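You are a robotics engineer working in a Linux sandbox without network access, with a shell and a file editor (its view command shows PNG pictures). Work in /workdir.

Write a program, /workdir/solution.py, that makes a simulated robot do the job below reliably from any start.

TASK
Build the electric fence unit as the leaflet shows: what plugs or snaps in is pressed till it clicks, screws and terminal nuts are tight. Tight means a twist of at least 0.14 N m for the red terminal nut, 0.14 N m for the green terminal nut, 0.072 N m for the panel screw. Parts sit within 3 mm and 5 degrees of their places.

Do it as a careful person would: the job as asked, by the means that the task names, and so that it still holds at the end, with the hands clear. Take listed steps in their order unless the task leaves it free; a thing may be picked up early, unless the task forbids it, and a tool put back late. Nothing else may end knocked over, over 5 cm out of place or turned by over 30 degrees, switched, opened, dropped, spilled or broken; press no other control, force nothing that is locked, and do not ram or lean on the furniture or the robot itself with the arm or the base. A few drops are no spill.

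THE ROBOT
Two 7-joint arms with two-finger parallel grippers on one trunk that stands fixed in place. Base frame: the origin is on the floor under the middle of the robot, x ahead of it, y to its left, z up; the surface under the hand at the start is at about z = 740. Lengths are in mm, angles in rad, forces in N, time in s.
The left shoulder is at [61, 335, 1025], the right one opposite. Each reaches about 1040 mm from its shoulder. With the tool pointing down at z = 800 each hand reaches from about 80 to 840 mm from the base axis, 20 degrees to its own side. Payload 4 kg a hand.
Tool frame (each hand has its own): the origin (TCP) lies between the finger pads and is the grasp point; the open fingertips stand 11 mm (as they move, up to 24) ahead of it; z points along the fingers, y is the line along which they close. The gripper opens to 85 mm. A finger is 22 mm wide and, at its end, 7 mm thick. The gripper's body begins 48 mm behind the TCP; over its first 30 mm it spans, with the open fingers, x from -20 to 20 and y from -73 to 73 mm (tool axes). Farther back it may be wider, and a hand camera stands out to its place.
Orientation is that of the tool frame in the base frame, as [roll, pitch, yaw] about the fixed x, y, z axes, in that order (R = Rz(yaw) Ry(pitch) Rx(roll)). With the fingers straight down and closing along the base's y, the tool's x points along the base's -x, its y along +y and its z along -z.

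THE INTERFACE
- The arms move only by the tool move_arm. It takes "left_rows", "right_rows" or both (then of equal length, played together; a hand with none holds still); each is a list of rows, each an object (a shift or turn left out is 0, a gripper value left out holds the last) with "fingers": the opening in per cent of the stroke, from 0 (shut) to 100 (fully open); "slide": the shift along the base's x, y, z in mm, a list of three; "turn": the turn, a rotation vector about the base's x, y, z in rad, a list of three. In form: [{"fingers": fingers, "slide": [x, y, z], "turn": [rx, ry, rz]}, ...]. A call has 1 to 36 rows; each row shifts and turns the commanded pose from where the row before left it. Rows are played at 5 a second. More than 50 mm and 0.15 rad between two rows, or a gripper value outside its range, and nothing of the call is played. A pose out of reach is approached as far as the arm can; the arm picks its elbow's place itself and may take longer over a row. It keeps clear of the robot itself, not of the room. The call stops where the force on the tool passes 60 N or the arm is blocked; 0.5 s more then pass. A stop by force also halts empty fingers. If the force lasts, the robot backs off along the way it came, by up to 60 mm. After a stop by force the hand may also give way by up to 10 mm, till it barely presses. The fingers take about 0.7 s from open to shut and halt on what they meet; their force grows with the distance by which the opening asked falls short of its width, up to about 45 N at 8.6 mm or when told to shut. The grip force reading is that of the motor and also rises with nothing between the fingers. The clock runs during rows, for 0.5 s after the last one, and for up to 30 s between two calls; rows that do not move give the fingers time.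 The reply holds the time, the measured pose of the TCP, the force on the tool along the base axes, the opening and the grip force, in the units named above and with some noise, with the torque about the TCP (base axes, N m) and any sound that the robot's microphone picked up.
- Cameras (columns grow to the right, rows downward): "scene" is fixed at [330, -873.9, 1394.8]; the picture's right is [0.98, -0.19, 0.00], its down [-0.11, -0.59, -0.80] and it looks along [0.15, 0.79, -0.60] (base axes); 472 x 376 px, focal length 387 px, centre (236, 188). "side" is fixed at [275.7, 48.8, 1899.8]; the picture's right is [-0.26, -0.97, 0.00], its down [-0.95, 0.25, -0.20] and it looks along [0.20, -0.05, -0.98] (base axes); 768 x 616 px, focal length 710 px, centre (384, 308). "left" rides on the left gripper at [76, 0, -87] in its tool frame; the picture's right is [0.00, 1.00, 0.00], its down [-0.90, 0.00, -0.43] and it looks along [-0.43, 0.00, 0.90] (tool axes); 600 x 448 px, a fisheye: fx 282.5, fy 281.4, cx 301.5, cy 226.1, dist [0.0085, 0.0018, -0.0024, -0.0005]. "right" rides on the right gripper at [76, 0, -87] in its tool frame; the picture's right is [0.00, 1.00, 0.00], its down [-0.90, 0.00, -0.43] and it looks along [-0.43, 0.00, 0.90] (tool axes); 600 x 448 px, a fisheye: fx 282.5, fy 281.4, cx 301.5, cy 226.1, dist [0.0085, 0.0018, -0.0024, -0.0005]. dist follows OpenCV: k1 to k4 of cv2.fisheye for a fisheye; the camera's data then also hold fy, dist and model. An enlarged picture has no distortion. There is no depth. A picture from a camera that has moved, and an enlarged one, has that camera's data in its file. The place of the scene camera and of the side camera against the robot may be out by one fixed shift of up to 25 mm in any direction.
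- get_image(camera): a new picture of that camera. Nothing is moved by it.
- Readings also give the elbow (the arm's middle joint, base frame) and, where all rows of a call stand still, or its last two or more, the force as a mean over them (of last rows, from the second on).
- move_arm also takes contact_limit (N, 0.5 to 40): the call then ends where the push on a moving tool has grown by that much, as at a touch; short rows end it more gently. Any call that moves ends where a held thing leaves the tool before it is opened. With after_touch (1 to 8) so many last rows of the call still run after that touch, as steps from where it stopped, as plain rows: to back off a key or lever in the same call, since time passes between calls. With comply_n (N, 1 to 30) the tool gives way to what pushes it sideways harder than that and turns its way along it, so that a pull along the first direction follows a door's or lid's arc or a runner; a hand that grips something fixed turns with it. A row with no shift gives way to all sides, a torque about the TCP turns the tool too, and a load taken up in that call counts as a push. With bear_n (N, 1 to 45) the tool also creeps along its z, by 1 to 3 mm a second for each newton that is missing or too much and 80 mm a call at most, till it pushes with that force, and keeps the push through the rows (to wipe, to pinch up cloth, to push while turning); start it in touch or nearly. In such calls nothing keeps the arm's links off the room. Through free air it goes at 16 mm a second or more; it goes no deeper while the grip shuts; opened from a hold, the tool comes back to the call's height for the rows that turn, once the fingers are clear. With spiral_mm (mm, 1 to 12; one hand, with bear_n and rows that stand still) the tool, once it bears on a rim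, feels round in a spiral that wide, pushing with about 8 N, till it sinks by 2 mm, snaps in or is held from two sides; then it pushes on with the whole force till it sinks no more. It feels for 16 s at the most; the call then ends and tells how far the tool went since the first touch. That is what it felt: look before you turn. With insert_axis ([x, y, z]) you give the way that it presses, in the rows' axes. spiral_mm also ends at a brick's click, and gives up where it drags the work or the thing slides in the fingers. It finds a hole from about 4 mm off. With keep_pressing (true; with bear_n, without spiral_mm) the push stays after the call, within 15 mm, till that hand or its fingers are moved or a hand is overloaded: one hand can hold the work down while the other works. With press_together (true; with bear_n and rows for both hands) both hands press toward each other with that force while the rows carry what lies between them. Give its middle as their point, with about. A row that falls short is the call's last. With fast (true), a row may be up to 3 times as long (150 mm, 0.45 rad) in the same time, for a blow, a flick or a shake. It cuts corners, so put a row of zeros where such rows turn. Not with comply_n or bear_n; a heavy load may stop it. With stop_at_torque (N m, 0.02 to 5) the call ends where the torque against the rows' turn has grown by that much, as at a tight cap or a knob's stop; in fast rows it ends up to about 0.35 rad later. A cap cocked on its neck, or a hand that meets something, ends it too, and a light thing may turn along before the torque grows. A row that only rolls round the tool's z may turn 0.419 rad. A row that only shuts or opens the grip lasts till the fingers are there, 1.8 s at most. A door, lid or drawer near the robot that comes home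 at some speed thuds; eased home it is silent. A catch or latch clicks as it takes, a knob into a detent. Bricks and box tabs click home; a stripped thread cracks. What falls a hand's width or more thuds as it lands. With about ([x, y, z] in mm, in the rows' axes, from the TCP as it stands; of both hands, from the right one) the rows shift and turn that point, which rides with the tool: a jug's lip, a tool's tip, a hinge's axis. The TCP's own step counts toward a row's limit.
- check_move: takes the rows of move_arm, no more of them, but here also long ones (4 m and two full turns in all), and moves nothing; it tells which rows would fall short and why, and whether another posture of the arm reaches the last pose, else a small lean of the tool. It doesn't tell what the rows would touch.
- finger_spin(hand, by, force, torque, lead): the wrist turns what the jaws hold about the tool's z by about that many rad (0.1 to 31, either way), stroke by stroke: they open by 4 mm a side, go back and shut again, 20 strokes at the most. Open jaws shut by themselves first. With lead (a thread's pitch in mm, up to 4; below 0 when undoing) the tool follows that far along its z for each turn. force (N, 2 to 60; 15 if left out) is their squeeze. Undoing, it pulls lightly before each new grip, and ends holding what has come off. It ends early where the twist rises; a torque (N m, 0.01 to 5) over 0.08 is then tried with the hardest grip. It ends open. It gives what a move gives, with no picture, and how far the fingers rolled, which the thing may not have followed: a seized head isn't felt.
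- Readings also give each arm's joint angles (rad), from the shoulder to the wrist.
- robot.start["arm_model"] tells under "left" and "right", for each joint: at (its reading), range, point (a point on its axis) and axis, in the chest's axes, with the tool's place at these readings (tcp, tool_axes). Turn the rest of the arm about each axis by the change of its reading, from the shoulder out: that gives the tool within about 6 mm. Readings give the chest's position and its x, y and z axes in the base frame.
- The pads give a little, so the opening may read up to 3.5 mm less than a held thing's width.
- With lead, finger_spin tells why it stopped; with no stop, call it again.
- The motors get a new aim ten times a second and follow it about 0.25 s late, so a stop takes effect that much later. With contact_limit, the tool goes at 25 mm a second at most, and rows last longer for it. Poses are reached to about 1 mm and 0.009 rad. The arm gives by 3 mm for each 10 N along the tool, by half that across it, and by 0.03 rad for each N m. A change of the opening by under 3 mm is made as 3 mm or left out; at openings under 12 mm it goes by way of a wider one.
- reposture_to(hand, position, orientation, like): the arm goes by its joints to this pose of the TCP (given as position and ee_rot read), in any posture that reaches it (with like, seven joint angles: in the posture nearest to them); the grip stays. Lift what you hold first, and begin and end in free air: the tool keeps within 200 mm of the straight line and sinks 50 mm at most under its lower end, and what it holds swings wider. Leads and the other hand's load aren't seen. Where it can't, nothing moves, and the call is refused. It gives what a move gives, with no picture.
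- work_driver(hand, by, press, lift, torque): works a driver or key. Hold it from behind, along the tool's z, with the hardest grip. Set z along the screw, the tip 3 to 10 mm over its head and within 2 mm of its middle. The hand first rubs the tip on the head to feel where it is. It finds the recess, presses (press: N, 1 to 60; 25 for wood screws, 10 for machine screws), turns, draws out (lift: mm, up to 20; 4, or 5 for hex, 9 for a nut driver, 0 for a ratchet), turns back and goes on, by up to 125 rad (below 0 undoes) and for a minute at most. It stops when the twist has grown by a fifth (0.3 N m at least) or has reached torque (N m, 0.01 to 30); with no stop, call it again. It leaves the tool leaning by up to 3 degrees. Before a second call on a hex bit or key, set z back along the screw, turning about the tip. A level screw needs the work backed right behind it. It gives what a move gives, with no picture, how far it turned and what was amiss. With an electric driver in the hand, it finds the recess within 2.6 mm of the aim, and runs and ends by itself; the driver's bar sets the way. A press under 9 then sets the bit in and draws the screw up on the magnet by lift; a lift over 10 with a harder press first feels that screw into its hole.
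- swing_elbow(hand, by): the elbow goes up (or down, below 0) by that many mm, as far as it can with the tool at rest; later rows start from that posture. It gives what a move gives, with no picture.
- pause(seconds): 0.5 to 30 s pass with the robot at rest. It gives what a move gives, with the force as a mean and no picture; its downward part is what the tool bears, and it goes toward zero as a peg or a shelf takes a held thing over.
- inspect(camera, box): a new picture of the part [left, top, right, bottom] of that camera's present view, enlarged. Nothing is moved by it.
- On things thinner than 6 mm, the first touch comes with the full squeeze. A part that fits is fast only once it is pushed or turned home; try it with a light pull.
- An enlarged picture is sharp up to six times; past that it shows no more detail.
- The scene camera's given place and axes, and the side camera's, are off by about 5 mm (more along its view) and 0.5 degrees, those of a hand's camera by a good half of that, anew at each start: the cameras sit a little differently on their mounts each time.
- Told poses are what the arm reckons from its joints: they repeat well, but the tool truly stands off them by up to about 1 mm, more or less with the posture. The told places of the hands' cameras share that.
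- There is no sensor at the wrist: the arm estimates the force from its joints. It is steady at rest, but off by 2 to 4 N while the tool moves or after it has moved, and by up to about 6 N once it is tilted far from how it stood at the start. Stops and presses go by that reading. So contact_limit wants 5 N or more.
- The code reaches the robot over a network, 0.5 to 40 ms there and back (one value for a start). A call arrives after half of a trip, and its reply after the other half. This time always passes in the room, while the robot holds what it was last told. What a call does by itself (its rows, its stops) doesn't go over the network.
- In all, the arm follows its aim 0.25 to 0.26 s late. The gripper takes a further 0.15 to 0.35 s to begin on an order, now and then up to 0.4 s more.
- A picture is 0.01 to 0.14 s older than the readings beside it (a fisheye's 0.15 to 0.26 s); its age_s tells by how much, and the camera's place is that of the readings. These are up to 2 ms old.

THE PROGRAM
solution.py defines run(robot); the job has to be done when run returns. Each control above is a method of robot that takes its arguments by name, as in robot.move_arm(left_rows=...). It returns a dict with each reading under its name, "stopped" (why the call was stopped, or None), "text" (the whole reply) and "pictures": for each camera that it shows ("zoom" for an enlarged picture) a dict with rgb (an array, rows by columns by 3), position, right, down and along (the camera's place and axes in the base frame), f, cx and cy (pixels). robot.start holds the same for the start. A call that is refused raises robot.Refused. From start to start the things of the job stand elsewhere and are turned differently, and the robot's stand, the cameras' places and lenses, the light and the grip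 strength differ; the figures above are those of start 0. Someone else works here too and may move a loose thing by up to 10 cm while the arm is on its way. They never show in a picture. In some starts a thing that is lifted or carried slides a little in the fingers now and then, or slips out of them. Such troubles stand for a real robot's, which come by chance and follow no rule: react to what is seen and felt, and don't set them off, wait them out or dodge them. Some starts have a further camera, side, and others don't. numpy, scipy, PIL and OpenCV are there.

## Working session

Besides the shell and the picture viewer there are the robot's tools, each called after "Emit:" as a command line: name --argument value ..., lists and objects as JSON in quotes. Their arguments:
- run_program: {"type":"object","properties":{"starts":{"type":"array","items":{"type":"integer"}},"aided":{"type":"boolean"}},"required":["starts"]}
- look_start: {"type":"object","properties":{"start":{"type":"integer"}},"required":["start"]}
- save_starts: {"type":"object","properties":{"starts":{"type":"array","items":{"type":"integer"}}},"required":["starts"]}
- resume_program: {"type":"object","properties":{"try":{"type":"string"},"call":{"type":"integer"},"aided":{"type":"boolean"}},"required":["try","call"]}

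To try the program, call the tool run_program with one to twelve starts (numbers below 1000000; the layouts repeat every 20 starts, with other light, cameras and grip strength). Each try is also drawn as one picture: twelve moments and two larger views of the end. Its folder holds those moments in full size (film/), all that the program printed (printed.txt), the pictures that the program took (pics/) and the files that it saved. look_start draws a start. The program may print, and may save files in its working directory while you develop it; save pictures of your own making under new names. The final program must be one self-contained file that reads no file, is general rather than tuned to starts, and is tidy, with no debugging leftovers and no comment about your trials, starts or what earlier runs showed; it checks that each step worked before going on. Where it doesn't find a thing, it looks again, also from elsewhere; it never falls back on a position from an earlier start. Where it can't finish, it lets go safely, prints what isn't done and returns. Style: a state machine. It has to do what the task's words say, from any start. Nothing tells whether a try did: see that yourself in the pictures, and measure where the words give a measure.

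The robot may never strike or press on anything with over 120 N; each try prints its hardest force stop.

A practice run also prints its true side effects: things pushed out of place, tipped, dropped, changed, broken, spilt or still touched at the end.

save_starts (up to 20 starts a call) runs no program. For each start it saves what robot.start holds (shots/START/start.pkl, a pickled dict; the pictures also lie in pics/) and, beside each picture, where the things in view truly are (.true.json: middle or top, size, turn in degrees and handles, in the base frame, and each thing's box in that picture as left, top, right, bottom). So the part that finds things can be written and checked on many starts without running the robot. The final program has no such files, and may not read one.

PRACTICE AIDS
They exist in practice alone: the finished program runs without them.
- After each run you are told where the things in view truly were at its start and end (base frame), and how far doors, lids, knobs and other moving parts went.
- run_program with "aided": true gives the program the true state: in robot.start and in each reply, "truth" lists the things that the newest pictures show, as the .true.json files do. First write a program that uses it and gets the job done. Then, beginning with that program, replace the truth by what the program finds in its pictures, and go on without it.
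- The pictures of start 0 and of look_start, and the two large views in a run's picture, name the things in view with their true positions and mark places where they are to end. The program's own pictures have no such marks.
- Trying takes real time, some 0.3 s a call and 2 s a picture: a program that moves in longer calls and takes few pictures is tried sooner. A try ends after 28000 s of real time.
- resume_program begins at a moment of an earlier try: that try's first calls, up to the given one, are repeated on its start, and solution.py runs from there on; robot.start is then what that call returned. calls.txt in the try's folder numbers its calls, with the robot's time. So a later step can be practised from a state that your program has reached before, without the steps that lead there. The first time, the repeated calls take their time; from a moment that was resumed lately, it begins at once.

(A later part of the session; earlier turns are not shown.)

View /workdir/pics/m2.png

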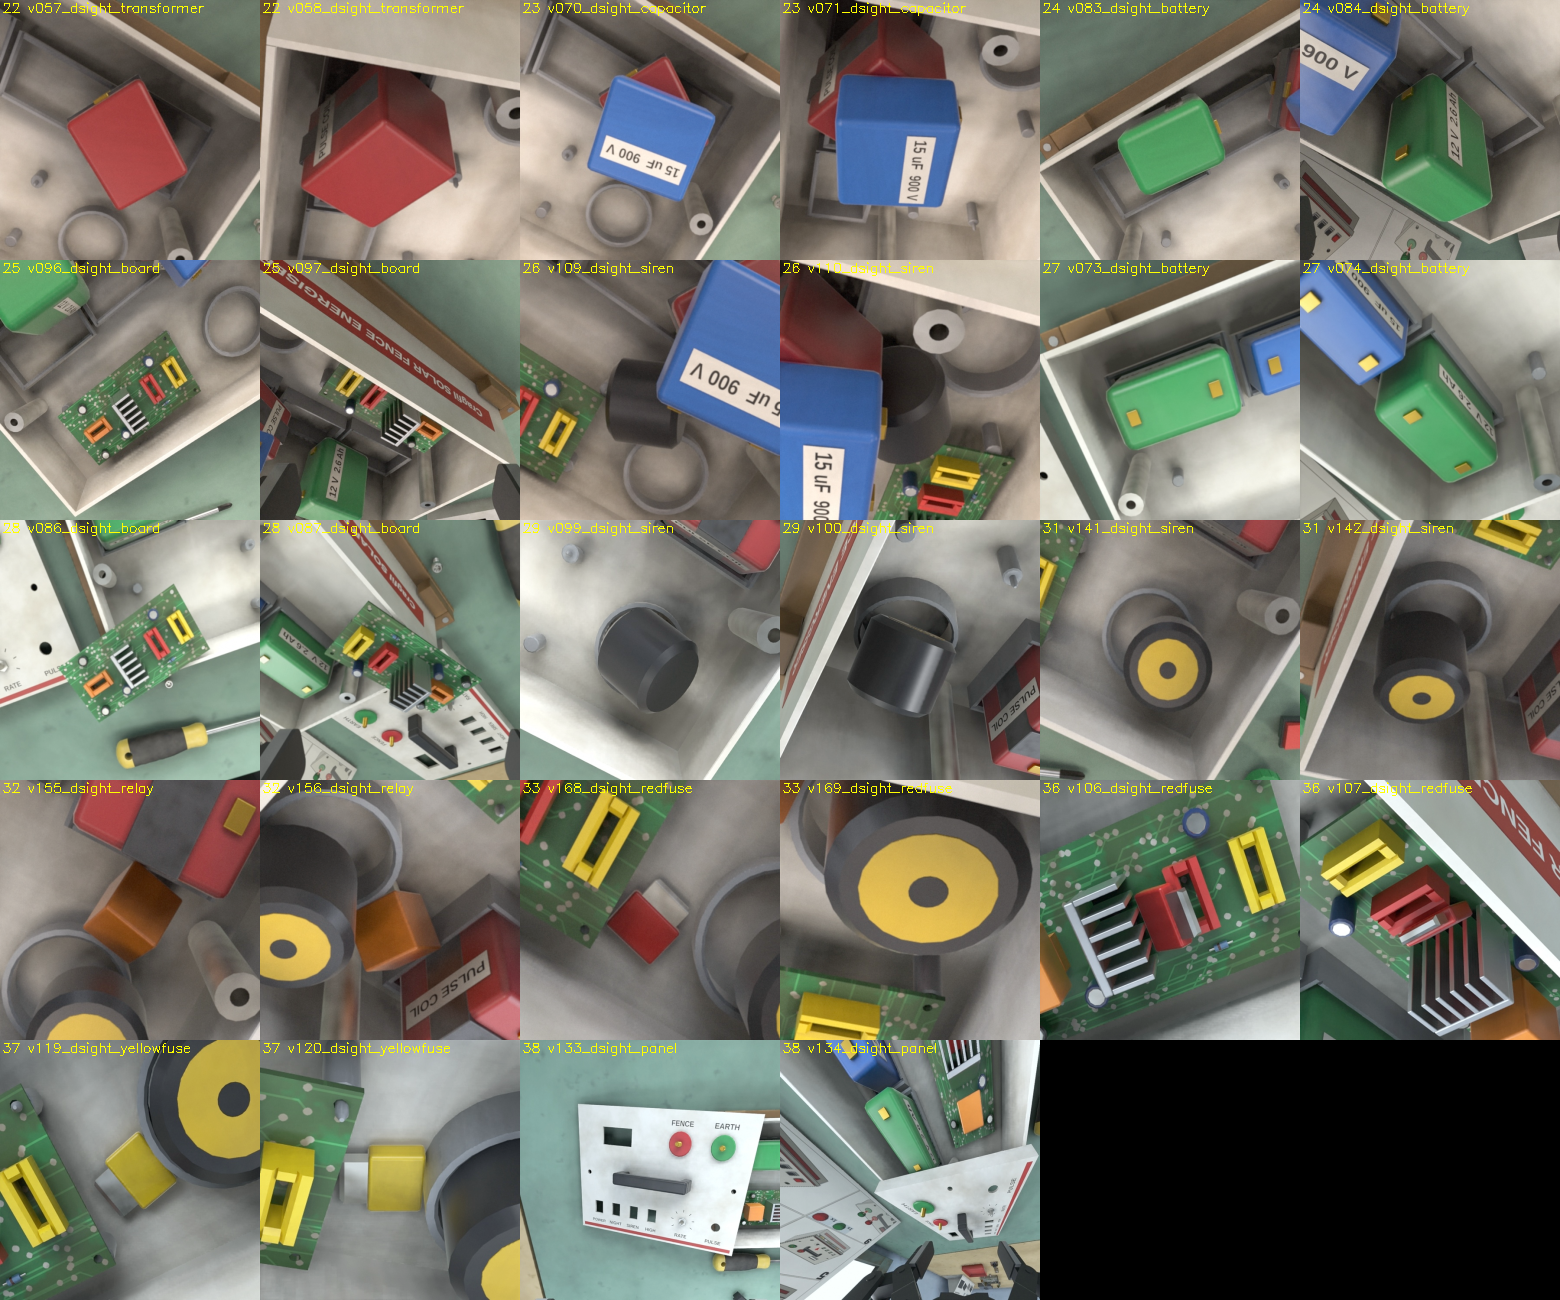

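View /workdir/pics/m.png

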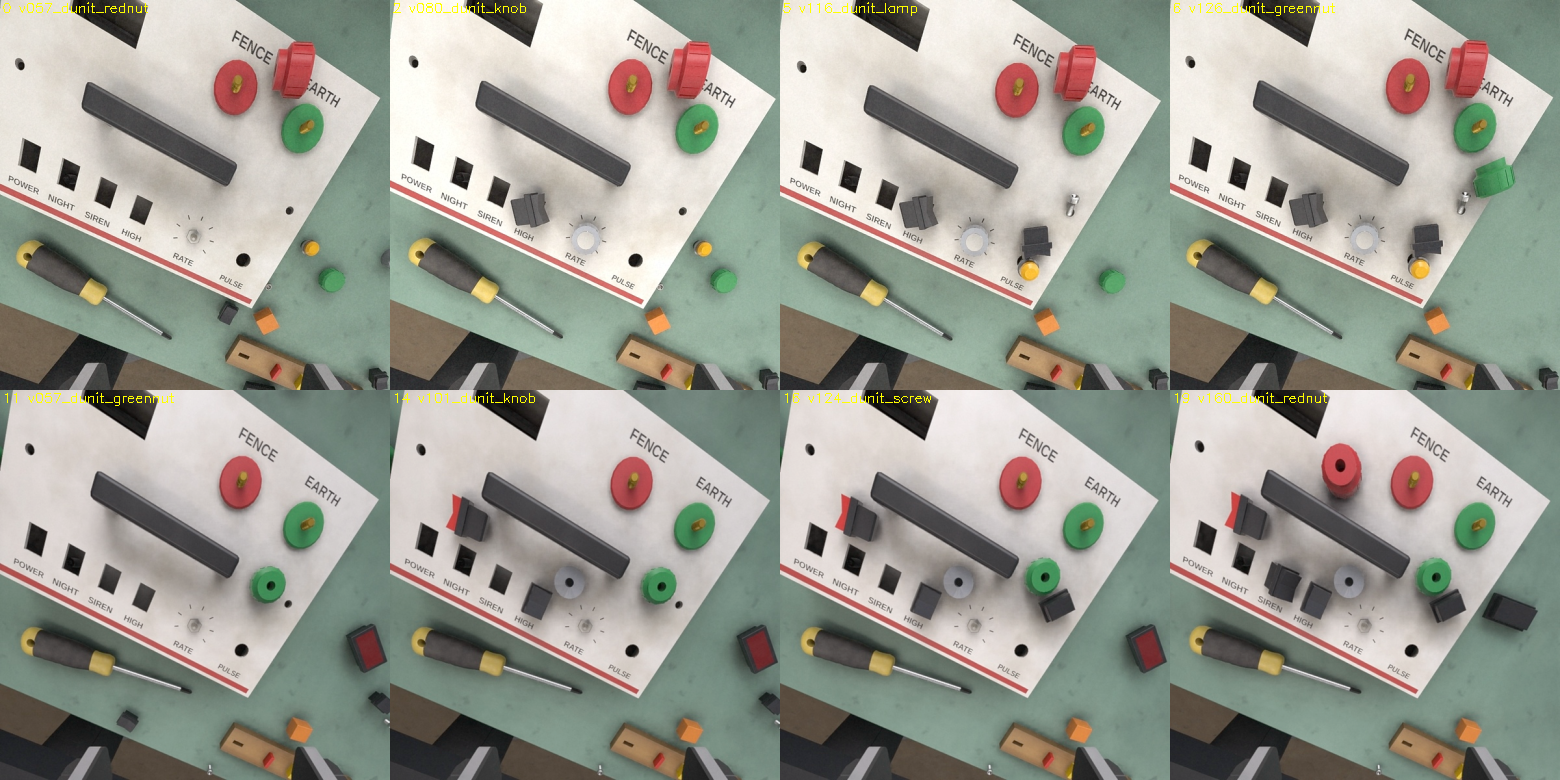

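```bash
cd /workdir/runs; grep -n "knob" 029_start103/log.txt | head -30; echo; awk '/== choose knob/{f=1} f{print; n++} n>60{exit}' 029_start103/log.txt | cut -c1-230
```

```text
35:      ~90.3 l [ 329.5  599.  1039.4] F [-0.8  0.5 -0.6] w 85.1 tw -0.0 q [-0.6  0.2  0.2  1.7 -0.1  1.3  0.1] {'truth': [{'name': 'battery pack', 'centre': [501.0, 140.0, 767.0], 'size': [70.0, 38.0, 54.0], 'yaw': -17.0, 'tilt': 0, 'foot_top_z': [740.0, 794.0]}, {'name': 'pulse capacitor', 'centre': [674.0, 20.0, 764.0], 'size': [54.0, 30.0, 48.0], 'yaw': -65.0, 'tilt': 0, 'foot_top_z': [740.0, 788.0]}, {'name': 'pulse transformer', 'centre': [607.0, -468.0, 766.0], 'size': [50.0, 44.0, 53.0], 'yaw': -161.0, 'tilt': 0, 'foot_top_z': [740.0, 793.0]}, {'name': 'round siren', 'centre': [507.0, -450.0, 758.0], 'size': [42.0, 42.0, 36.0], 'yaw': 102.0, 'tilt': 0, 'foot_top_z': [740.0, 776.0]}, {'name': 'control board', 'centre': [409.0, 237.0, 756.0], 'size': [110.0, 56.0, 32.0], 'yaw': -91.0, 'tilt': 0, 'foot_top_z': [740.0, 772.0]}, {'name': 'fence unit panel', 'centre': [606.0, 318.0, 766.0], 'size': [248.0, 178.0, 52.0], 'yaw': 16.0, 'tilt': 0, 'foot_top_z': [740.0, 792.0]}, {'name': 'plug-in relay', 'centre': [422.0, -286.0, 754.0], 'size': [22.0, 22.0, 29.0], 'yaw': 10.0, 'tilt': 0, 'foot_top_z': [740.0, 769.0]}, {'name': 'red fuse', 'centre': [365.0, -275.0, 759.0], 'size': [5.0, 19.0, 21.0], 'yaw': -90.0, 'tilt': 0, 'foot_top_z': [749.0, 770.0]}, {'name': 'yellow fuse', 'centre': [365.0, -315.0, 759.0], 'size': [5.0, 19.0, 21.0], 'yaw': -90.0, 'tilt': 0, 'foot_top_z': [749.0, 770.0]}, {'name': 'rocker switch', 'centre': [706.0, -76.0, 752.0], 'size': [18.0, 24.0, 24.0], 'yaw': -4.0, 'tilt': 0, 'foot_top_z': [740.0, 764.0]}, {'name': 'rocker switch', 'centre': [458.0, -508.0, 752.0], 'size':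 [18.0, 24.0, 24.0], 'yaw': -46.0, 'tilt': 0, 'foot_top_z': [740.0, 764.0]}, {'name': 'rocker switch', 'centre': [326.0, -80.0, 752.0], 'size': [18.0, 24.0, 24.0], 'yaw': 171.0, 'tilt': 0, 'foot_top_z': [740.0, 764.0]}, {'name': 'rocker switch', 'centre': [504.0, -358.0, 752.0], 'size': [18.0, 24.0, 24.0], 'yaw': -10.0, 'tilt': 0, 'foot_top_z': [740.0, 764.0]}, {'name': 'voltage display', 'centre': [548.0, -291.0, 750.0], 'size': [50.0, 28.0, 21.0], 'yaw': 60.0, 'tilt': 0, 'foot_top_z': [740.0, 761.0]}, {'name': 'pulse lamp', 'centre': [606.0, -327.0, 752.0], 'size': [18.0, 18.0, 25.0], 'yaw': 156.0, 'tilt': 0, 'foot_top_z': [740.0, 765.0]}, {'name': 'rate knob', 'centre': [706.0, -286.0, 748.0], 'size': [22.0, 22.0, 16.0], 'yaw': 80.0, 'tilt': 0, 'foot_top_z': [740.0, 756.0]}]}
36:      ~93.4 r [ 385.6 -118.8 1018.2] F [ 0.6 -1.1 -0.9] w 85.1 tw -0.0 q [ 0.1  0.3 -0.6  1.7  0.1  1.2 -0.2] {'truth': [{'name': 'battery pack', 'centre': [501.0, 140.0, 767.0], 'size': [70.0, 38.0, 54.0], 'yaw': -17.0, 'tilt': 0, 'foot_top_z': [740.0, 794.0]}, {'name': 'pulse capacitor', 'centre': [674.0, 20.0, 764.0], 'size': [54.0, 30.0, 48.0], 'yaw': -65.0, 'tilt': 0, 'foot_top_z': [740.0, 788.0]}, {'name': 'pulse transformer', 'centre': [607.0, -468.0, 766.0], 'size': [50.0, 44.0, 53.0], 'yaw': -161.0, 'tilt': 0, 'foot_top_z': [740.0, 793.0]}, {'name': 'round siren', 'centre': [507.0, -450.0, 758.0], 'size': [42.0, 42.0, 36.0], 'yaw': 102.0, 'tilt': 0, 'foot_top_z': [740.0, 776.0]}, {'name': 'control board', 'centre': [409.0, 237.0, 756.0], 'size': [110.0, 56.0, 32.0], 'yaw': -91.0, 'tilt': 0, 'foot_top_z': [740.0, 772.0]}, {'name': 'fence unit panel', 'centre': [606.0, 318.0, 766.0], 'size': [248.0, 178.0, 52.0], 'yaw': 16.0, 'tilt': 0, 'foot_top_z': [740.0, 792.0]}, {'name': 'plug-in relay',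 'centre': [422.0, -286.0, 754.0], 'size': [22.0, 22.0, 29.0], 'yaw': 10.0, 'tilt': 0, 'foot_top_z': [740.0, 769.0]}, {'name': 'red fuse', 'centre': [365.0, -275.0, 759.0], 'size': [5.0, 19.0, 21.0], 'yaw': -90.0, 'tilt': 0, 'foot_top_z': [749.0, 770.0]}, {'name': 'yellow fuse', 'centre': [365.0, -315.0, 759.0], 'size': [5.0, 19.0, 21.0], 'yaw': -90.0, 'tilt': 0, 'foot_top_z': [749.0, 770.0]}, {'name': 'rocker switch', 'centre': [706.0, -76.0, 752.0], 'size': [18.0, 24.0, 24.0], 'yaw': -4.0, 'tilt': 0, 'foot_top_z': [740.0, 764.0]}, {'name': 'rocker switch', 'centre': [458.0, -508.0, 752.0], 'size': [18.0, 24.0, 24.0], 'yaw': -46.0, 'tilt': 0, 'foot_top_z': [740.0, 764.0]}, {'name': 'rocker switch', 'centre': [326.0, -80.0, 752.0], 'size': [18.0, 24.0, 24.0], 'yaw': 171.0, 'tilt': 0, 'foot_top_z': [740.0, 764.0]}, {'name': 'rocker switch', 'centre': [504.0, -358.0, 752.0], 'size': [18.0, 24.0, 24.0], 'yaw': -10.0, 'tilt': 0, 'foot_top_z': [740.0, 764.0]}, {'name': 'voltage display', 'centre': [548.0, -291.0, 750.0], 'size': [50.0, 28.0, 21.0], 'yaw': 60.0, 'tilt': 0, 'foot_top_z': [740.0, 761.0]}, {'name': 'pulse lamp', 'centre': [606.0, -327.0, 752.0], 'size': [18.0, 18.0, 25.0], 'yaw': 156.0, 'tilt': 0, 'foot_top_z': [740.0, 765.0]}, {'name': 'rate knob', 'centre': [706.0, -286.0, 748.0], 'size': [22.0, 22.0, 16.0], 'yaw': 80.0, 'tilt': 0, 'foot_top_z': [740.0, 756.0]}]}
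39:      ~99.0 r [ 711.5 -291.1 1017.3] F [ 0.8  0.9 -0.7] w 85.1 tw -0.0 q [-0.   1.  -0.3  0.4  0.2  1.7 -0.1] {'truth': [{'name': 'battery pack', 'centre': [501.0, 140.0, 767.0], 'size': [70.0, 38.0, 54.0], 'yaw': -17.0, 'tilt': 0, 'foot_top_z': [740.0, 794.0]}, {'name': 'pulse capacitor', 'centre': [674.0, 20.0, 764.0], 'size': [54.0, 30.0, 48.0], 'yaw': -65.0, 'tilt': 0, 'foot_top_z': [740.0, 788.0]}, {'name': 'pulse transformer', 'centre': [607.0, -468.0, 766.0], 'size': [50.0, 44.0, 53.0], 'yaw': -161.0, 'tilt': 0, 'foot_top_z': [740.0, 793.0]}, {'name': 'round siren', 'centre': [507.0, -450.0, 758.0], 'size': [42.0, 42.0, 36.0], 'yaw': 102.0, 'tilt': 0, 'foot_top_z': [740.0, 776.0]}, {'name': 'control board', 'centre': [409.0, 237.0, 756.0], 'size': [110.0, 56.0, 32.0], 'yaw': -91.0, 'tilt': 0, 'foot_top_z': [740.0, 772.0]}, {'name': 'fence unit panel', 'centre': [606.0, 318.0, 766.0], 'size': [248.0, 178.0, 52.0], 'yaw': 16.0, 'tilt': 0, 'foot_top_z': [740.0, 792.0]}, {'name': 'plug-in relay', 'centre': [422.0, -286.0, 754.0], 'size': [22.0, 22.0, 29.0], 'yaw': 10.0, 'tilt': 0, 'foot_top_z': [740.0, 769.0]}, {'name': 'red fuse', 'centre': [365.0, -275.0, 759.0], 'size': [5.0, 19.0, 21.0], 'yaw': -90.0, 'tilt': 0, 'foot_top_z': [749.0, 770.0]}, {'name': 'yellow fuse', 'centre': [365.0, -315.0, 759.0], 'size': [5.0, 19.0, 21.0], 'yaw': -90.0, 'tilt': 0, 'foot_top_z': [749.0, 770.0]}, {'name': 'rocker switch', 'centre': [706.0, -76.0, 752.0], 'size': [18.0, 24.0, 24.0], 'yaw': -4.0, 'tilt': 0, 'foot_top_z': [740.0, 764.0]}, {'name': 'rocker switch', 'centre': [458.0, -508.0, 752.0], 'size': [18.0, 24.0, 24.0], 'yaw': -46.0, 'tilt': 0, 'foot_top_z': [740.0, 764.0]}, {'name': 'rocker switch', 'centre': [326.0, -80.0, 752.0], 'size': [18.0, 24.0, 24.0], 'yaw': 171.0,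 'tilt': 0, 'foot_top_z': [740.0, 764.0]}, {'name': 'rocker switch', 'centre': [504.0, -358.0, 752.0], 'size': [18.0, 24.0, 24.0], 'yaw': -10.0, 'tilt': 0, 'foot_top_z': [740.0, 764.0]}, {'name': 'voltage display', 'centre': [548.0, -291.0, 750.0], 'size': [50.0, 28.0, 21.0], 'yaw': 60.0, 'tilt': 0, 'foot_top_z': [740.0, 761.0]}, {'name': 'pulse lamp', 'centre': [606.0, -327.0, 752.0], 'size': [18.0, 18.0, 25.0], 'yaw': 156.0, 'tilt': 0, 'foot_top_z': [740.0, 765.0]}, {'name': 'rate knob', 'centre': [706.0, -286.0, 748.0], 'size': [22.0, 22.0, 16.0], 'yaw': 80.0, 'tilt': 0, 'foot_top_z': [740.0, 756.0]}]}
56:108 stock knob [ 705.83 -285.96  739.73] 0 0 0.76
67:      ~140.3 r [ 330.1 -599.6 1039.6] F [ 0.1  0.2 -1. ] w 85.1 tw 0.0 q [-0.8  0.2 -0.1  1.7  0.   1.3 -0. ] {'truth': [{'name': 'battery pack', 'centre': [501.0, 140.0, 767.0], 'size': [70.0, 38.0, 54.0], 'yaw': -17.0, 'tilt': 0, 'foot_top_z': [740.0, 794.0]}, {'name': 'pulse capacitor', 'centre': [674.0, 20.0, 764.0], 'size': [54.0, 30.0, 48.0], 'yaw': -65.0, 'tilt': 0, 'foot_top_z': [740.0, 788.0]}, {'name': 'pulse transformer', 'centre': [607.0, -468.0, 766.0], 'size': [50.0, 44.0, 53.0], 'yaw': -161.0, 'tilt': 0, 'foot_top_z': [740.0, 793.0]}, {'name': 'round siren', 'centre': [507.0, -450.0, 758.0], 'size': [42.0, 42.0, 36.0], 'yaw': 102.0, 'tilt': 0, 'foot_top_z': [740.0, 776.0]}, {'name': 'control board', 'centre': [409.0, 237.0, 756.0], 'size': [110.0, 56.0, 32.0], 'yaw': -91.0, 'tilt': 0, 'foot_top_z': [740.0, 772.0]}, {'name': 'fence unit panel', 'centre': [606.0, 318.0, 766.0], 'size': [248.0, 178.0, 52.0], 'yaw': 16.0, 'tilt': 0, 'foot_top_z': [740.0, 792.0]}, {'name': 'plug-in relay', 'centre': [422.0, -286.0, 754.0], 'size': [22.0, 22.0, 29.0], 'yaw': 10.0, 'tilt': 0, 'foot_top_z': [740.0, 769.0]},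 {'name': 'red fuse', 'centre': [365.0, -275.0, 759.0], 'size': [5.0, 19.0, 21.0], 'yaw': -90.0, 'tilt': 0, 'foot_top_z': [749.0, 770.0]}, {'name': 'yellow fuse', 'centre': [365.0, -315.0, 759.0], 'size': [5.0, 19.0, 21.0], 'yaw': -90.0, 'tilt': 0, 'foot_top_z': [749.0, 770.0]}, {'name': 'rocker switch', 'centre': [706.0, -76.0, 752.0], 'size': [18.0, 24.0, 24.0], 'yaw': -4.0, 'tilt': 0, 'foot_top_z': [740.0, 764.0]}, {'name': 'rocker switch', 'centre': [458.0, -508.0, 752.0], 'size': [18.0, 24.0, 24.0], 'yaw': -46.0, 'tilt': 0, 'foot_top_z': [740.0, 764.0]}, {'name': 'rocker switch', 'centre': [326.0, -80.0, 752.0], 'size': [18.0, 24.0, 24.0], 'yaw': 171.0, 'tilt': 0, 'foot_top_z': [740.0, 764.0]}, {'name': 'rocker switch', 'centre': [504.0, -358.0, 752.0], 'size': [18.0, 24.0, 24.0], 'yaw': -10.0, 'tilt': 0, 'foot_top_z': [740.0, 764.0]}, {'name': 'voltage display', 'centre': [548.0, -291.0, 750.0], 'size': [50.0, 28.0, 21.0], 'yaw': 60.0, 'tilt': 0, 'foot_top_z': [740.0, 761.0]}, {'name': 'pulse lamp', 'centre': [606.0, -327.0, 752.0], 'size': [18.0, 18.0, 25.0], 'yaw': 156.0, 'tilt': 0, 'foot_top_z': [740.0, 765.0]}, {'name': 'rate knob', 'centre': [706.0, -286.0, 748.0], 'size': [22.0, 22.0, 16.0], 'yaw': 80.0, 'tilt': 0, 'foot_top_z': [740.0, 756.0]}]}
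68:      ~143.0 l [ 589.1  318.7 1046.9] F [ 0.3 -0.1 -0.5] w 85.1 tw -0.0 q [-0.   0.5 -0.1  1.1  0.   1.5 -0. ] {'truth': [{'name': 'battery pack', 'centre': [501.0, 140.0, 767.0], 'size': [70.0, 38.0, 54.0], 'yaw': -17.0, 'tilt': 0, 'foot_top_z': [740.0, 794.0]}, {'name': 'pulse capacitor', 'centre': [674.0, 20.0, 764.0], 'size': [54.0, 30.0, 48.0], 'yaw': -65.0, 'tilt': 0, 'foot_top_z': [740.0, 788.0]}, {'name': 'pulse transformer', 'centre': [607.0, -468.0, 766.0], 'size': [50.0, 44.0, 53.0], 'yaw': -161.0, 'tilt': 0, 'foot_top_z': [740.0, 793.0]}, {'name': 'round siren', 'centre': [507.0, -450.0, 758.0], 'size': [42.0, 42.0, 36.0], 'yaw': 102.0, 'tilt': 0, 'foot_top_z': [740.0, 776.0]}, {'name': 'control board', 'centre': [409.0, 237.0, 756.0], 'size': [110.0, 56.0, 32.0], 'yaw': -91.0, 'tilt': 0, 'foot_top_z': [740.0, 772.0]}, {'name': 'fence unit panel', 'centre': [606.0, 318.0, 766.0], 'size': [248.0, 178.0, 52.0], 'yaw': 16.0, 'tilt': 0, 'foot_top_z': [740.0, 792.0]}, {'name': 'plug-in relay', 'centre': [422.0, -286.0, 754.0], 'size': [22.0, 22.0, 29.0], 'yaw': 10.0, 'tilt': 0, 'foot_top_z': [740.0, 769.0]}, {'name': 'red fuse', 'centre': [365.0, -275.0, 759.0], 'size': [5.0, 19.0, 21.0], 'yaw': -90.0, 'tilt': 0, 'foot_top_z': [749.0, 770.0]}, {'name': 'yellow fuse', 'centre': [365.0, -315.0, 759.0], 'size': [5.0, 19.0, 21.0], 'yaw': -90.0, 'tilt': 0, 'foot_top_z': [749.0, 770.0]}, {'name': 'rocker switch', 'centre': [706.0, -76.0, 752.0], 'size': [18.0, 24.0, 24.0], 'yaw': -4.0, 'tilt': 0, 'foot_top_z': [740.0, 764.0]}, {'name': 'rocker switch', 'centre': [458.0, -508.0, 752.0], 'size': [18.0, 24.0, 24.0], 'yaw': -46.0, 'tilt': 0, 'foot_top_z': [740.0, 764.0]}, {'name': 'rocker switch', 'centre': [326.0, -80.0, 752.0], 'size': [18.0, 24.0, 24.0], 'yaw': 171.0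, 'tilt': 0, 'foot_top_z': [740.0, 764.0]}, {'name': 'rocker switch', 'centre': [504.0, -358.0, 752.0], 'size': [18.0, 24.0, 24.0], 'yaw': -10.0, 'tilt': 0, 'foot_top_z': [740.0, 764.0]}, {'name': 'voltage display', 'centre': [548.0, -291.0, 750.0], 'size': [50.0, 28.0, 21.0], 'yaw': 60.0, 'tilt': 0, 'foot_top_z': [740.0, 761.0]}, {'name': 'pulse lamp', 'centre': [606.0, -327.0, 752.0], 'size': [18.0, 18.0, 25.0], 'yaw': 156.0, 'tilt': 0, 'foot_top_z': [740.0, 765.0]}, {'name': 'rate knob', 'centre': [706.0, -286.0, 748.0], 'size': [22.0, 22.0, 16.0], 'yaw': 80.0, 'tilt': 0, 'foot_top_z': [740.0, 756.0]}]}
74:      ~146.9 l [ 539.7  -19.  1021.7] F [ 0.5 -0.1 -0.6] w 85.1 tw -0.9 q [ 0.5  0.8 -0.4  0.9  0.3  1.6  0.8] {'truth': [{'name': 'battery pack', 'centre': [501.0, 140.0, 767.0], 'size': [70.0, 38.0, 54.0], 'yaw': -17.0, 'tilt': 0, 'foot_top_z': [740.0, 794.0]}, {'name': 'pulse capacitor', 'centre': [674.0, 20.0, 764.0], 'size': [54.0, 30.0, 48.0], 'yaw': -65.0, 'tilt': 0, 'foot_top_z': [740.0, 788.0]}, {'name': 'pulse transformer', 'centre': [607.0, -468.0, 766.0], 'size': [50.0, 44.0, 53.0], 'yaw': -161.0, 'tilt': 0, 'foot_top_z': [740.0, 793.0]}, {'name': 'round siren', 'centre': [507.0, -450.0, 758.0], 'size': [42.0, 42.0, 36.0], 'yaw': 102.0, 'tilt': 0, 'foot_top_z': [740.0, 776.0]}, {'name': 'control board', 'centre': [409.0, 237.0, 756.0], 'size': [110.0, 56.0, 32.0], 'yaw': -91.0, 'tilt': 0, 'foot_top_z': [740.0, 772.0]}, {'name': 'fence unit panel', 'centre': [606.0, 318.0, 766.0], 'size': [248.0, 178.0, 52.0], 'yaw': 16.0, 'tilt': 0, 'foot_top_z': [740.0, 792.0]}, {'name': 'plug-in relay', 'centre': [422.0, -286.0, 754.0], 'size': [22.0, 22.0, 29.0], 'yaw': 10.0, 'tilt': 0, 'foot_top_z': [740.0, 769.0]}, {'name': 'red fuse', 'centre': [365.0, -275.0, 759.0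], 'size': [5.0, 19.0, 21.0], 'yaw': -90.0, 'tilt': 0, 'foot_top_z': [749.0, 770.0]}, {'name': 'yellow fuse', 'centre': [365.0, -315.0, 759.0], 'size': [5.0, 19.0, 21.0], 'yaw': -90.0, 'tilt': 0, 'foot_top_z': [749.0, 770.0]}, {'name': 'rocker switch', 'centre': [706.0, -76.0, 752.0], 'size': [18.0, 24.0, 24.0], 'yaw': -4.0, 'tilt': 0, 'foot_top_z': [740.0, 764.0]}, {'name': 'rocker switch', 'centre': [458.0, -508.0, 752.0], 'size': [18.0, 24.0, 24.0], 'yaw': -46.0, 'tilt': 0, 'foot_top_z': [740.0, 764.0]}, {'name': 'rocker switch', 'centre': [326.0, -80.0, 752.0], 'size': [18.0, 24.0, 24.0], 'yaw': 171.0, 'tilt': 0, 'foot_top_z': [740.0, 764.0]}, {'name': 'rocker switch', 'centre': [504.0, -358.0, 752.0], 'size': [18.0, 24.0, 24.0], 'yaw': -10.0, 'tilt': 0, 'foot_top_z': [740.0, 764.0]}, {'name': 'voltage display', 'centre': [548.0, -291.0, 750.0], 'size': [50.0, 28.0, 21.0], 'yaw': 60.0, 'tilt': 0, 'foot_top_z': [740.0, 761.0]}, {'name': 'pulse lamp', 'centre': [606.0, -327.0, 752.0], 'size': [18.0, 18.0, 25.0], 'yaw': 156.0, 'tilt': 0, 'foot_top_z': [740.0, 765.0]}, {'name': 'rate knob', 'centre': [706.0, -286.0, 748.0], 'size': [22.0, 22.0, 16.0], 'yaw': 80.0, 'tilt': 0, 'foot_top_z': [740.0, 756.0]}]}
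75:      ~150.7 l [607.  318.9 846.8] F [0.7 0.2 0.9] w 24.1 tw 0.3 q [ 0.   0.7  0.   1.4 -0.   1.  -0.3] {'truth': [{'name': 'battery pack', 'centre': [501.0, 140.0, 767.0], 'size': [70.0, 38.0, 54.0], 'yaw': -17.0, 'tilt': 0, 'foot_top_z': [740.0, 794.0]}, {'name': 'pulse capacitor', 'centre': [674.0, 20.0, 764.0], 'size': [54.0, 30.0, 48.0], 'yaw': -65.0, 'tilt': 0, 'foot_top_z': [740.0, 788.0]}, {'name': 'pulse transformer', 'centre': [607.0, -468.0, 766.0], 'size': [50.0, 44.0, 53.0], 'yaw': -161.0, 'tilt': 0, 'foot_top_z': [740.0, 793.0]}, {'name': 'round siren', 'centre': [507.0, -450.0, 758.0], 'size': [42.0, 42.0, 36.0], 'yaw': 102.0, 'tilt': 0, 'foot_top_z': [740.0, 776.0]}, {'name': 'control board', 'centre': [409.0, 237.0, 756.0], 'size': [110.0, 56.0, 32.0], 'yaw': -91.0, 'tilt': 0, 'foot_top_z': [740.0, 772.0]}, {'name': 'fence unit panel', 'centre': [606.0, 318.0, 766.0], 'size': [248.0, 178.0, 52.0], 'yaw': 16.0, 'tilt': 0, 'foot_top_z': [740.0, 792.0]}, {'name': 'plug-in relay', 'centre': [422.0, -286.0, 754.0], 'size': [22.0, 22.0, 29.0], 'yaw': 10.0, 'tilt': 0, 'foot_top_z': [740.0, 769.0]}, {'name': 'red fuse', 'centre': [365.0, -275.0, 759.0], 'size': [5.0, 19.0, 21.0], 'yaw': -90.0, 'tilt': 0, 'foot_top_z': [749.0, 770.0]}, {'name': 'yellow fuse', 'centre': [365.0, -315.0, 759.0], 'size': [5.0, 19.0, 21.0], 'yaw': -90.0, 'tilt': 0, 'foot_top_z': [749.0, 770.0]}, {'name': 'rocker switch', 'centre': [706.0, -76.0, 752.0], 'size': [18.0, 24.0, 24.0], 'yaw': -4.0, 'tilt': 0, 'foot_top_z': [740.0, 764.0]}, {'name': 'rocker switch', 'centre': [458.0, -508.0, 752.0], 'size': [18.0, 24.0, 24.0], 'yaw': -46.0, 'tilt': 0, 'foot_top_z': [740.0, 764.0]}, {'name': 'rocker switch', 'centre': [326.0, -80.0, 752.0], 'size': [18.0, 24.0, 24.0], 'yaw': 171.0, 'tilt':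 0, 'foot_top_z': [740.0, 764.0]}, {'name': 'rocker switch', 'centre': [504.0, -358.0, 752.0], 'size': [18.0, 24.0, 24.0], 'yaw': -10.0, 'tilt': 0, 'foot_top_z': [740.0, 764.0]}, {'name': 'voltage display', 'centre': [548.0, -291.0, 750.0], 'size': [50.0, 28.0, 21.0], 'yaw': 60.0, 'tilt': 0, 'foot_top_z': [740.0, 761.0]}, {'name': 'pulse lamp', 'centre': [606.0, -327.0, 752.0], 'size': [18.0, 18.0, 25.0], 'yaw': 156.0, 'tilt': 0, 'foot_top_z': [740.0, 765.0]}, {'name': 'rate knob', 'centre': [706.0, -286.0, 748.0], 'size': [22.0, 22.0, 16.0], 'yaw': 80.0, 'tilt': 0, 'foot_top_z': [740.0, 756.0]}]}
< truncated lines 9-14 >
...740.0, 756.0]}]}
85:      ~163.7 l [540.5 -50.  899.2] F [ 0.5  1.2 -4.6] w 15.9 tw -0.9 q [ 0.5  0.9 -0.4  1.   0.3  1.3  0.7] {'truth': [{'name': 'battery pack', 'centre': [501.0, 140.0, 767.0], 'size': [70.0, 38.0, 54.0], 'yaw': -17.0, 'tilt': 0, 'foot_top_z': [740.0, 794.0]}, {'name': 'pulse capacitor', 'centre': [674.0, 20.0, 764.0], 'size': [54.0, 30.0, 48.0], 'yaw': -65.0, 'tilt': 0, 'foot_top_z': [740.0, 788.0]}, {'name': 'pulse transformer', 'centre': [607.0, -468.0, 766.0], 'size': [50.0, 44.0, 53.0], 'yaw': -161.0, 'tilt': 0, 'foot_top_z': [740.0, 793.0]}, {'name': 'round siren', 'centre': [507.0, -450.0, 758.0], 'size': [42.0, 42.0, 36.0], 'yaw': 102.0, 'tilt': 0, 'foot_top_z': [740.0, 776.0]}, {'name': 'control board', 'centre': [409.0, 237.0, 756.0], 'size': [110.0, 56.0, 32.0], 'yaw': -91.0, 'tilt': 0, 'foot_top_z': [740.0, 772.0]}, {'name': 'fence unit panel', 'centre': [540.0, -50.0, 864.0], 'size': [248.0, 178.0, 52.0], 'yaw': -90.0, 'tilt': 0, 'foot_top_z': [837.0, 891.0]}, {'name': 'plug-in relay', 'centre': [422.0, -286.0, 754.0], 'size': [22.0, 22.0, 29.0], 'yaw': 10.0, 'tilt': 0, 'foot_top_z': [740.0, 769.0]}, {'name': 'red fuse',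 'centre': [365.0, -275.0, 759.0], 'size': [5.0, 19.0, 21.0], 'yaw': -90.0, 'tilt': 0, 'foot_top_z': [749.0, 770.0]}, {'name': 'yellow fuse', 'centre': [365.0, -315.0, 759.0], 'size': [5.0, 19.0, 21.0], 'yaw': -90.0, 'tilt': 0, 'foot_top_z': [749.0, 770.0]}, {'name': 'rocker switch', 'centre': [706.0, -76.0, 752.0], 'size': [18.0, 24.0, 24.0], 'yaw': -4.0, 'tilt': 0, 'foot_top_z': [740.0, 764.0]}, {'name': 'rocker switch', 'centre': [458.0, -508.0, 752.0], 'size': [18.0, 24.0, 24.0], 'yaw': -46.0, 'tilt': 0, 'foot_top_z': [740.0, 764.0]}, {'name': 'rocker switch', 'centre': [326.0, -80.0, 752.0], 'size': [18.0, 24.0, 24.0], 'yaw': 171.0, 'tilt': 0, 'foot_top_z': [740.0, 764.0]}, {'name': 'rocker switch', 'centre': [504.0, -358.0, 752.0], 'size': [18.0, 24.0, 24.0], 'yaw': -10.0, 'tilt': 0, 'foot_top_z': [740.0, 764.0]}, {'name': 'voltage display', 'centre': [548.0, -291.0, 750.0], 'size': [50.0, 28.0, 21.0], 'yaw': 60.0, 'tilt': 0, 'foot_top_z': [740.0, 761.0]}, {'name': 'pulse lamp', 'centre': [606.0, -327.0, 752.0], 'size': [18.0, 18.0, 25.0], 'yaw': 156.0, 'tilt': 0, 'foot_top_z': [740.0, 765.0]}, {'name': 'rate knob', 'centre': [706.0, -286.0, 748.0], 'size': [22.0, 22.0, 16.0], 'yaw': 80.0, 'tilt': 0, 'foot_top_z': [740.0, 756.0]}]}
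87:      ~164.3 l [540.7 -50.1 899.1] F [ 0.4  1.9 -4.6] w 15.9 tw -0.9 q [ 0.5  0.9 -0.4  1.   0.3  1.3  0.7] {'truth': [{'name': 'battery pack', 'centre': [501.0, 140.0, 767.0], 'size': [70.0, 38.0, 54.0], 'yaw': -17.0, 'tilt': 0, 'foot_top_z': [740.0, 794.0]}, {'name': 'pulse capacitor', 'centre': [674.0, 20.0, 764.0], 'size': [54.0, 30.0, 48.0], 'yaw': -65.0, 'tilt': 0, 'foot_top_z': [740.0, 788.0]}, {'name': 'pulse transformer', 'centre': [607.0, -468.0, 766.0], 'size': [50.0, 44.0, 53.0], 'yaw': -161.0, 'tilt': 0, 'foot_top_z': [740.0, 793.0]}, {'name': 'round siren', 'centre': [507.0, -450.0, 758.0], 'size': [42.0, 42.0, 36.0], 'yaw': 102.0, 'tilt': 0, 'foot_top_z': [740.0, 776.0]}, {'name': 'control board', 'centre': [409.0, 237.0, 756.0], 'size': [110.0, 56.0, 32.0], 'yaw': -91.0, 'tilt': 0, 'foot_top_z': [740.0, 772.0]}, {'name': 'fence unit panel', 'centre': [540.0, -50.0, 864.0], 'size': [248.0, 178.0, 52.0], 'yaw': -90.0, 'tilt': 0, 'foot_top_z': [837.0, 890.0]}, {'name': 'plug-in relay', 'centre': [422.0, -286.0, 754.0], 'size': [22.0, 22.0, 29.0], 'yaw': 10.0, 'tilt': 0, 'foot_top_z': [740.0, 769.0]}, {'name': 'red fuse', 'centre': [365.0, -275.0, 759.0], 'size': [5.0, 19.0, 21.0], 'yaw': -90.0, 'tilt': 0, 'foot_top_z': [749.0, 770.0]}, {'name': 'yellow fuse', 'centre': [365.0, -315.0, 759.0], 'size': [5.0, 19.0, 21.0], 'yaw': -90.0, 'tilt': 0, 'foot_top_z': [749.0, 770.0]}, {'name': 'rocker switch', 'centre': [706.0, -76.0, 752.0], 'size': [18.0, 24.0, 24.0], 'yaw': -4.0, 'tilt': 0, 'foot_top_z': [740.0, 764.0]}, {'name': 'rocker switch', 'centre': [458.0, -508.0, 752.0], 'size': [18.0, 24.0, 24.0], 'yaw': -46.0, 'tilt': 0, 'foot_top_z': [740.0, 764.0]}, {'name': 'rocker switch', 'centre': [326.0, -80.0, 752.0], 'size': [18.0, 24.0, 24.0], 'yaw': 171.0, 'tilt':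 0, 'foot_top_z': [740.0, 764.0]}, {'name': 'rocker switch', 'centre': [504.0, -358.0, 752.0], 'size': [18.0, 24.0, 24.0], 'yaw': -10.0, 'tilt': 0, 'foot_top_z': [740.0, 764.0]}, {'name': 'voltage display', 'centre': [548.0, -291.0, 750.0], 'size': [50.0, 28.0, 21.0], 'yaw': 60.0, 'tilt': 0, 'foot_top_z': [740.0, 761.0]}, {'name': 'pulse lamp', 'centre': [606.0, -327.0, 752.0], 'size': [18.0, 18.0, 25.0], 'yaw': 156.0, 'tilt': 0, 'foot_top_z': [740.0, 765.0]}, {'name': 'rate knob', 'centre': [706.0, -286.0, 748.0], 'size': [22.0, 22.0, 16.0], 'yaw': 80.0, 'tilt': 0, 'foot_top_z': [740.0, 756.0]}]}
227:334 == choose knob [real 719 cpu 49 MB 499]
228:334 == sight knob
231:339 == prepare knob
234:339 == approach knob
240:350 == take knob
242:352 SETBACK the fingers shut to 0.0 mm on the knob
243:352 == recover knob
247:355 == search knob
252:365 sighting knob [ 740.84 -336.41  747.82] 0 0.79 doubt 0.0 
253:365 stock knob [ 740.84 -336.41  739.42] 0 0 0.79
254:365 == choose knob [real 765 cpu 50 MB 499]
255:365 == sight knob
267:378 == prepare knob
270:378 == approach knob

334 == choose knob [real 719 cpu 49 MB 499]
334 == sight knob
      ~338.6 r [ 664.4 -287.7  875.3] F [ 0.5 -0.2 -1.3] w 84.7 tw -0.0 q [ 0.   0.9 -0.1  1.1  0.1  1.2 -0. ] {'truth': [{'name': 'battery pack', 'centre': [501.0, 140.0, 767.0], 'size': [70.0, 38.0, 54.0], 'yaw': -17.0, 'tilt': 
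339   sight [ 0.65 -0.08  0.45] 0.0 lean 0 0.92
339 == prepare knob
339   holds 62 60 30
339   plan right direct cost 0.9 grasp 0.0 22.2 lean [ 0.13 -0.02  0.  ] [-0.01  0.    0.  ]
339 == approach knob
      ~344.0 r [ 705.7 -285.9  826.7] F [ 1.5  0.8 -2. ] w 30.0 tw -2.4 q [ 0.3  1.   0.5  1.  -0.4  1.2 -2.2] {'truth': [{'name': 'battery pack', 'centre': [501.0, 140.0, 767.0], 'size': [70.0, 38.0, 54.0], 'yaw': -17.0, 'tilt': 
344   hover [-0.57 -0.89 -0.36] -0.0 0.74
      ~345.4 r [ 706.3 -287.3  826.7] F [-0.6  1.9 -0.3] w 30.0 tw -2.4 q [ 0.3  1.   0.5  1.  -0.4  1.2 -2.2] {'truth': [{'name': 'battery pack', 'centre': [501.0, 140.0, 767.0], 'size': [70.0, 38.0, 54.0], 'yaw': -17.0, 'tilt': 
      ~346.7 r [ 705.5 -286.6  826.2] F [ 1.2  0.9 -1.1] w 30.0 tw -2.4 q [ 0.2  1.   0.5  1.  -0.4  1.2 -2.2] {'truth': [{'name': 'battery pack', 'centre': [501.0, 140.0, 767.0], 'size': [70.0, 38.0, 54.0], 'yaw': -17.0, 'tilt': 
      ~350.2 r [ 705.9 -287.4  770. ] F [-0.7  1.  -1.1] w 29.6 tw -2.4 q [ 0.2  1.1  0.5  1.  -0.5  1.1 -2.2] {'truth': [{'name': 'battery pack', 'centre': [501.0, 140.0, 767.0], 'size': [70.0, 38.0, 54.0], 'yaw': -17.0, 'tilt': 
350 == take knob
      ~351.5 r [ 705.9 -287.4  770. ] F [-0.7  1.  -1.2] w 0.0 tw -2.4 q [ 0.2  1.1  0.5  1.  -0.5  1.1 -2.2] {'truth': [{'name': 'battery pack', 'centre': [501.0, 140.0, 767.0], 'size': [70.0, 38.0, 54.0], 'yaw': -17.0, 'tilt': 0
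352 SETBACK the fingers shut to 0.0 mm on the knob
352 == recover knob
      ~352.8 r [ 705.9 -287.4  770. ] F [-0.9  1.  -1.1] w 0.0 tw -2.4 q [ 0.2  1.1  0.5  1.  -0.5  1.1 -2.2] {'truth': [{'name': 'battery pack', 'centre': [501.0, 140.0, 767.0], 'size': [70.0, 38.0, 54.0], 'yaw': -17.0, 'tilt': 0
      ~353.9 r [ 705.9 -287.4  770. ] F [-0.6  1.  -1.2] w 26.6 tw -2.4 q [ 0.2  1.1  0.5  1.  -0.5  1.1 -2.2] {'truth': [{'name': 'battery pack', 'centre': [501.0, 140.0, 767.0], 'size': [70.0, 38.0, 54.0], 'yaw': -17.0, 'tilt': 
      ~355.4 r [ 705.7 -286.7  820. ] F [ 0.4 -0.9 -2.5] w 26.6 tw -2.4 q [ 0.2  1.   0.5  1.  -0.4  1.2 -2.2] {'truth': [{'name': 'battery pack', 'centre': [501.0, 140.0, 767.0], 'size': [70.0, 38.0, 54.0], 'yaw': -17.0, 'tilt': 
355 == search knob
      ~359.9 r [ 626.4 -340.8  967.7] F [ 1.6  1.4 -2. ] w 85.1 tw 0.0 q [-0.   0.7 -0.   1.1  0.   1.3 -0. ] {'truth': [{'name': 'battery pack', 'centre': [501.0, 140.0, 767.0], 'size': [70.0, 38.0, 54.0], 'yaw': -17.0, 'tilt': 0
      ~361.6 r [ 735.2 -340.5  967.9] F [-1.5 -0.4 -2.9] w 85.1 tw -0.0 q [-0.   1.  -0.   0.4  0.   1.7 -0. ] {'truth': [{'name': 'battery pack', 'centre': [501.0, 140.0, 767.0], 'size': [70.0, 38.0, 54.0], 'yaw': -17.0, 'tilt': 
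      ~363.2 r [ 731.4 -235.4  968. ] F [ 0.6  0.5 -0.6] w 85.1 tw 0.0 q [ 0.1  1.  -0.   0.4  0.   1.7 -0. ] {'truth': [{'name': 'battery pack', 'centre': [501.0, 140.0, 767.0], 'size': [70.0, 38.0, 54.0], 'yaw': -17.0, 'tilt': 0
      ~364.8 r [ 625.7 -235.6  968.6] F [ 0.7  1.1 -0.9] w 85.1 tw 0.0 q [ 0.1  0.7 -0.1  1.1  0.   1.3 -0. ] {'truth': [{'name': 'battery pack', 'centre': [501.0, 140.0, 767.0], 'size': [70.0, 38.0, 54.0], 'yaw': -17.0, 'tilt': 0
365 sighting knob [ 740.84 -336.41  747.82] 0 0.79 doubt 0.0 
365 stock knob [ 740.84 -336.41  739.42] 0 0 0.79
365 == choose knob [real 765 cpu 50 MB 499]
365 == sight knob
      ~366.8 r [ 699.7 -335.9  873.8] F [ 0.7  0.4 -1.7] w 85.1 tw -0.0 q [-0.   0.9 -0.   0.9  0.   1.3 -0. ] {'truth': [{'name': 'battery pack', 'centre': [501.0, 140.0, 767.0], 'size': [70.0, 38.0, 54.0], 'yaw': -17.0, 'tilt': 
      ~370.7 r [ 726.1 -385.   845.7] F [-0.6 -0.9 -0.7] w 85.1 tw -1.6 q [-0.2  1.   0.2  0.9 -0.6  1.3 -1.4] {'truth': [{'name': 'battery pack', 'centre': [501.0, 140.0, 767.0], 'size': [70.0, 38.0, 54.0], 'yaw': -17.0, 'tilt': 
      ~371.4 r [ 725.9 -384.8  850.7] F [-1.5 -0.2 -1.8] w 85.1 tw -1.6 q [-0.2  1.   0.2  0.9 -0.6  1.3 -1.4] {'truth': [{'name': 'battery pack', 'centre': [501.0, 140.0, 767.0], 'size': [70.0, 38.0, 54.0], 'yaw': -17.0, 'tilt': 
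      ~377.9 r [ 717.8 -247.6  889.6] F [ 0.6  0.  -1.3] w 85.1 tw 1.5 q [ 0.2  1.  -0.2  0.8  0.5  1.4  1.4] {'truth': [{'name': 'battery pack', 'centre': [501.0, 140.0, 767.0], 'size': [70.0, 38.0, 54.0], 'yaw': -17.0, 'tilt': 0
378     rest 0 score 0.59 edges 884 z 1.0 worth 3.21
378     rest 91 score 0.29 edges 698 z 0.1 worth 1.51
378     rest 91 score 0.25 edges 793 z 0.4 worth 1.34
378     rest 91 score 0.28 edges 701 z 0.6 worth 1.47
378     rest 91 score 0.26 edges 750 z 0.4 worth 1.38
378     rest 180 score 0.51 edges 653 z 1.0 worth 2.6
378   sight [ 0.28 -0.25 -0.36] 0.0 lean 0 0.59
378 == prepare knob
378   holds 52 60 30
378   plan right direct cost 1.7 grasp 0.8 22.2 lean [0.36 0.01 0.  ] [-0.01  0.    0.  ]
378 == approach knob
      ~380.6 r [ 717.4 -247.2  916.6] F [ 2.3 -0.4 -3.1] w 85.1 tw 1.5 q [ 0.2  1.  -0.2  0.8  0.5  1.4  1.4] {'truth': [{'name': 'battery pack', 'centre': [501.0, 140.0, 767.0], 'size': [70.0, 38.0, 54.0], 'yaw': -17.0, 'tilt': 0
      ~386.7 r [ 741.2 -335.8  920.7] F [ 0.8  2.3 -0.5] w 30.3 tw -1.6 q [ 0.   1.1  0.2  0.5 -0.2  1.6 -1.5] {'truth': [{'name': 'battery pack', 'centre': [501.0, 140.0, 767.0], 'size': [70.0, 38.0, 54.0], 'yaw': -17.0, 'tilt': 
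387   hover [-0.23 -0.51  0.87] 0.0 0.84
      ~388.1 r [ 740.6 -337.6  920.8] F [ 0.   0.1 -0.8] w 30.3 tw -1.6 q [ 0.   1.1  0.2  0.5 -0.2  1.6 -1.5] {'truth': [{'name': 'battery pack', 'centre': [501.0, 140.0, 767.0], 'size': [70.0, 38.0, 54.0], 'yaw': -17.0, 'tilt': 
      ~395.2 r [ 740.9 -337.2  772.2] F [ 0.2 -0.9 -1.6] w 30.3 tw -1.6 q [ 0.1  1.2  0.2  0.8 -0.2  1.2 -1.5] {'truth': [{'name': 'battery pack', 'centre': [501.0, 140.0, 767.0], 'size': [70.0, 38.0, 54.0], 'yaw': -17.0, 'tilt': 
395 == take knob
      ~396.3 r [ 740.9 -337.2  772.4] F [ 0.3 -0.9 -1.4] w 22.6 tw -1.6 q [ 0.1  1.2  0.2  0.8 -0.2  1.2 -1.5] {'truth': [{'name': 'battery pack', 'centre': [501.0, 140.0, 767.0], 'size': [70.0, 38.0, 54.0], 'yaw': -17.0, 'tilt': 
      ~397.4 r [ 741.3 -337.4  793. ] F [ 1.2  1.6 -3. ] w 22.6 tw -1.6 q [ 0.1  1.1  0.2  0.7 -0.2  1.3 -1.5] {'truth': [{'name': 'battery pack', 'centre': [501.0, 140.0, 767.0], 'size': [70.0, 38.0, 54.0], 'yaw': -17.0, 'tilt': 
397 == carry knob
      ~399.2 r [ 741.2 -337.3  893.5] F [-0.4  0.3 -1.8] w 22.6 tw -1.6 q [ 0.   1.1  0.2  0.6 -0.2  1.5 -1.5] {'truth': [{'name': 'battery pack', 'centre': [501.0, 140.0, 767.0], 'size': [70.0, 38.0, 54.0], 'yaw': -17.0, 'tilt': 
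      ~403.4 r [488.4 -95.4 895.7] F [ 0.4  0.7 -2.7] w 22.6 tw 0.0 q [ 0.3  0.6 -0.3  1.6  0.2  1.  -0.1] {'truth': [{'name': 'battery pack', 'centre': [501.0, 140.0, 767.0], 'size': [70.0, 38.0, 54.0], 'yaw': -17.0, 'tilt': 0, '
      ~404.6 r [490.2 -94.8 892.4] F [-0.3  0.8 -1.6] w 37.4 tw 0.0 q [ 0.3  0.6 -0.3  1.6  0.2  1.  -0.1] {'truth': [{'name': 'battery pack', 'centre': [501.0, 140.0, 767.0], 'size': [70.0, 38.0, 54.0], 'yaw': -17.0, 'tilt': 0, '
      ~405.6 r [490.2 -94.8 892.5] F [-0.4  0.9 -1.7] w 37.4 tw 0.0 q [ 0.3  0.6 -0.3  1.6  0.2  1.  -0.1] {'truth': [{'name': 'battery pack', 'centre': [501.0, 140.0, 767.0], 'size': [70.0, 38.0, 54.0], 'yaw': -17.0, 'tilt': 0, '
      ~406.9 r [490.2 -94.8 892.4] F [-0.3  1.  -1.5] w 0.0 tw 0.0 q [ 0.3  0.6 -0.3  1.6  0.2  1.  -0.1] {'truth': [{'name': 'battery pack', 'centre': [501.0, 140.0, 767.0], 'size': [70.0, 38.0, 54.0], 'yaw': -17.0, 'tilt': 0, 'f
407 DROP knob [-49.6  -45.02 127.35] over
407 SETBACK dropped
407 == recover knob
```

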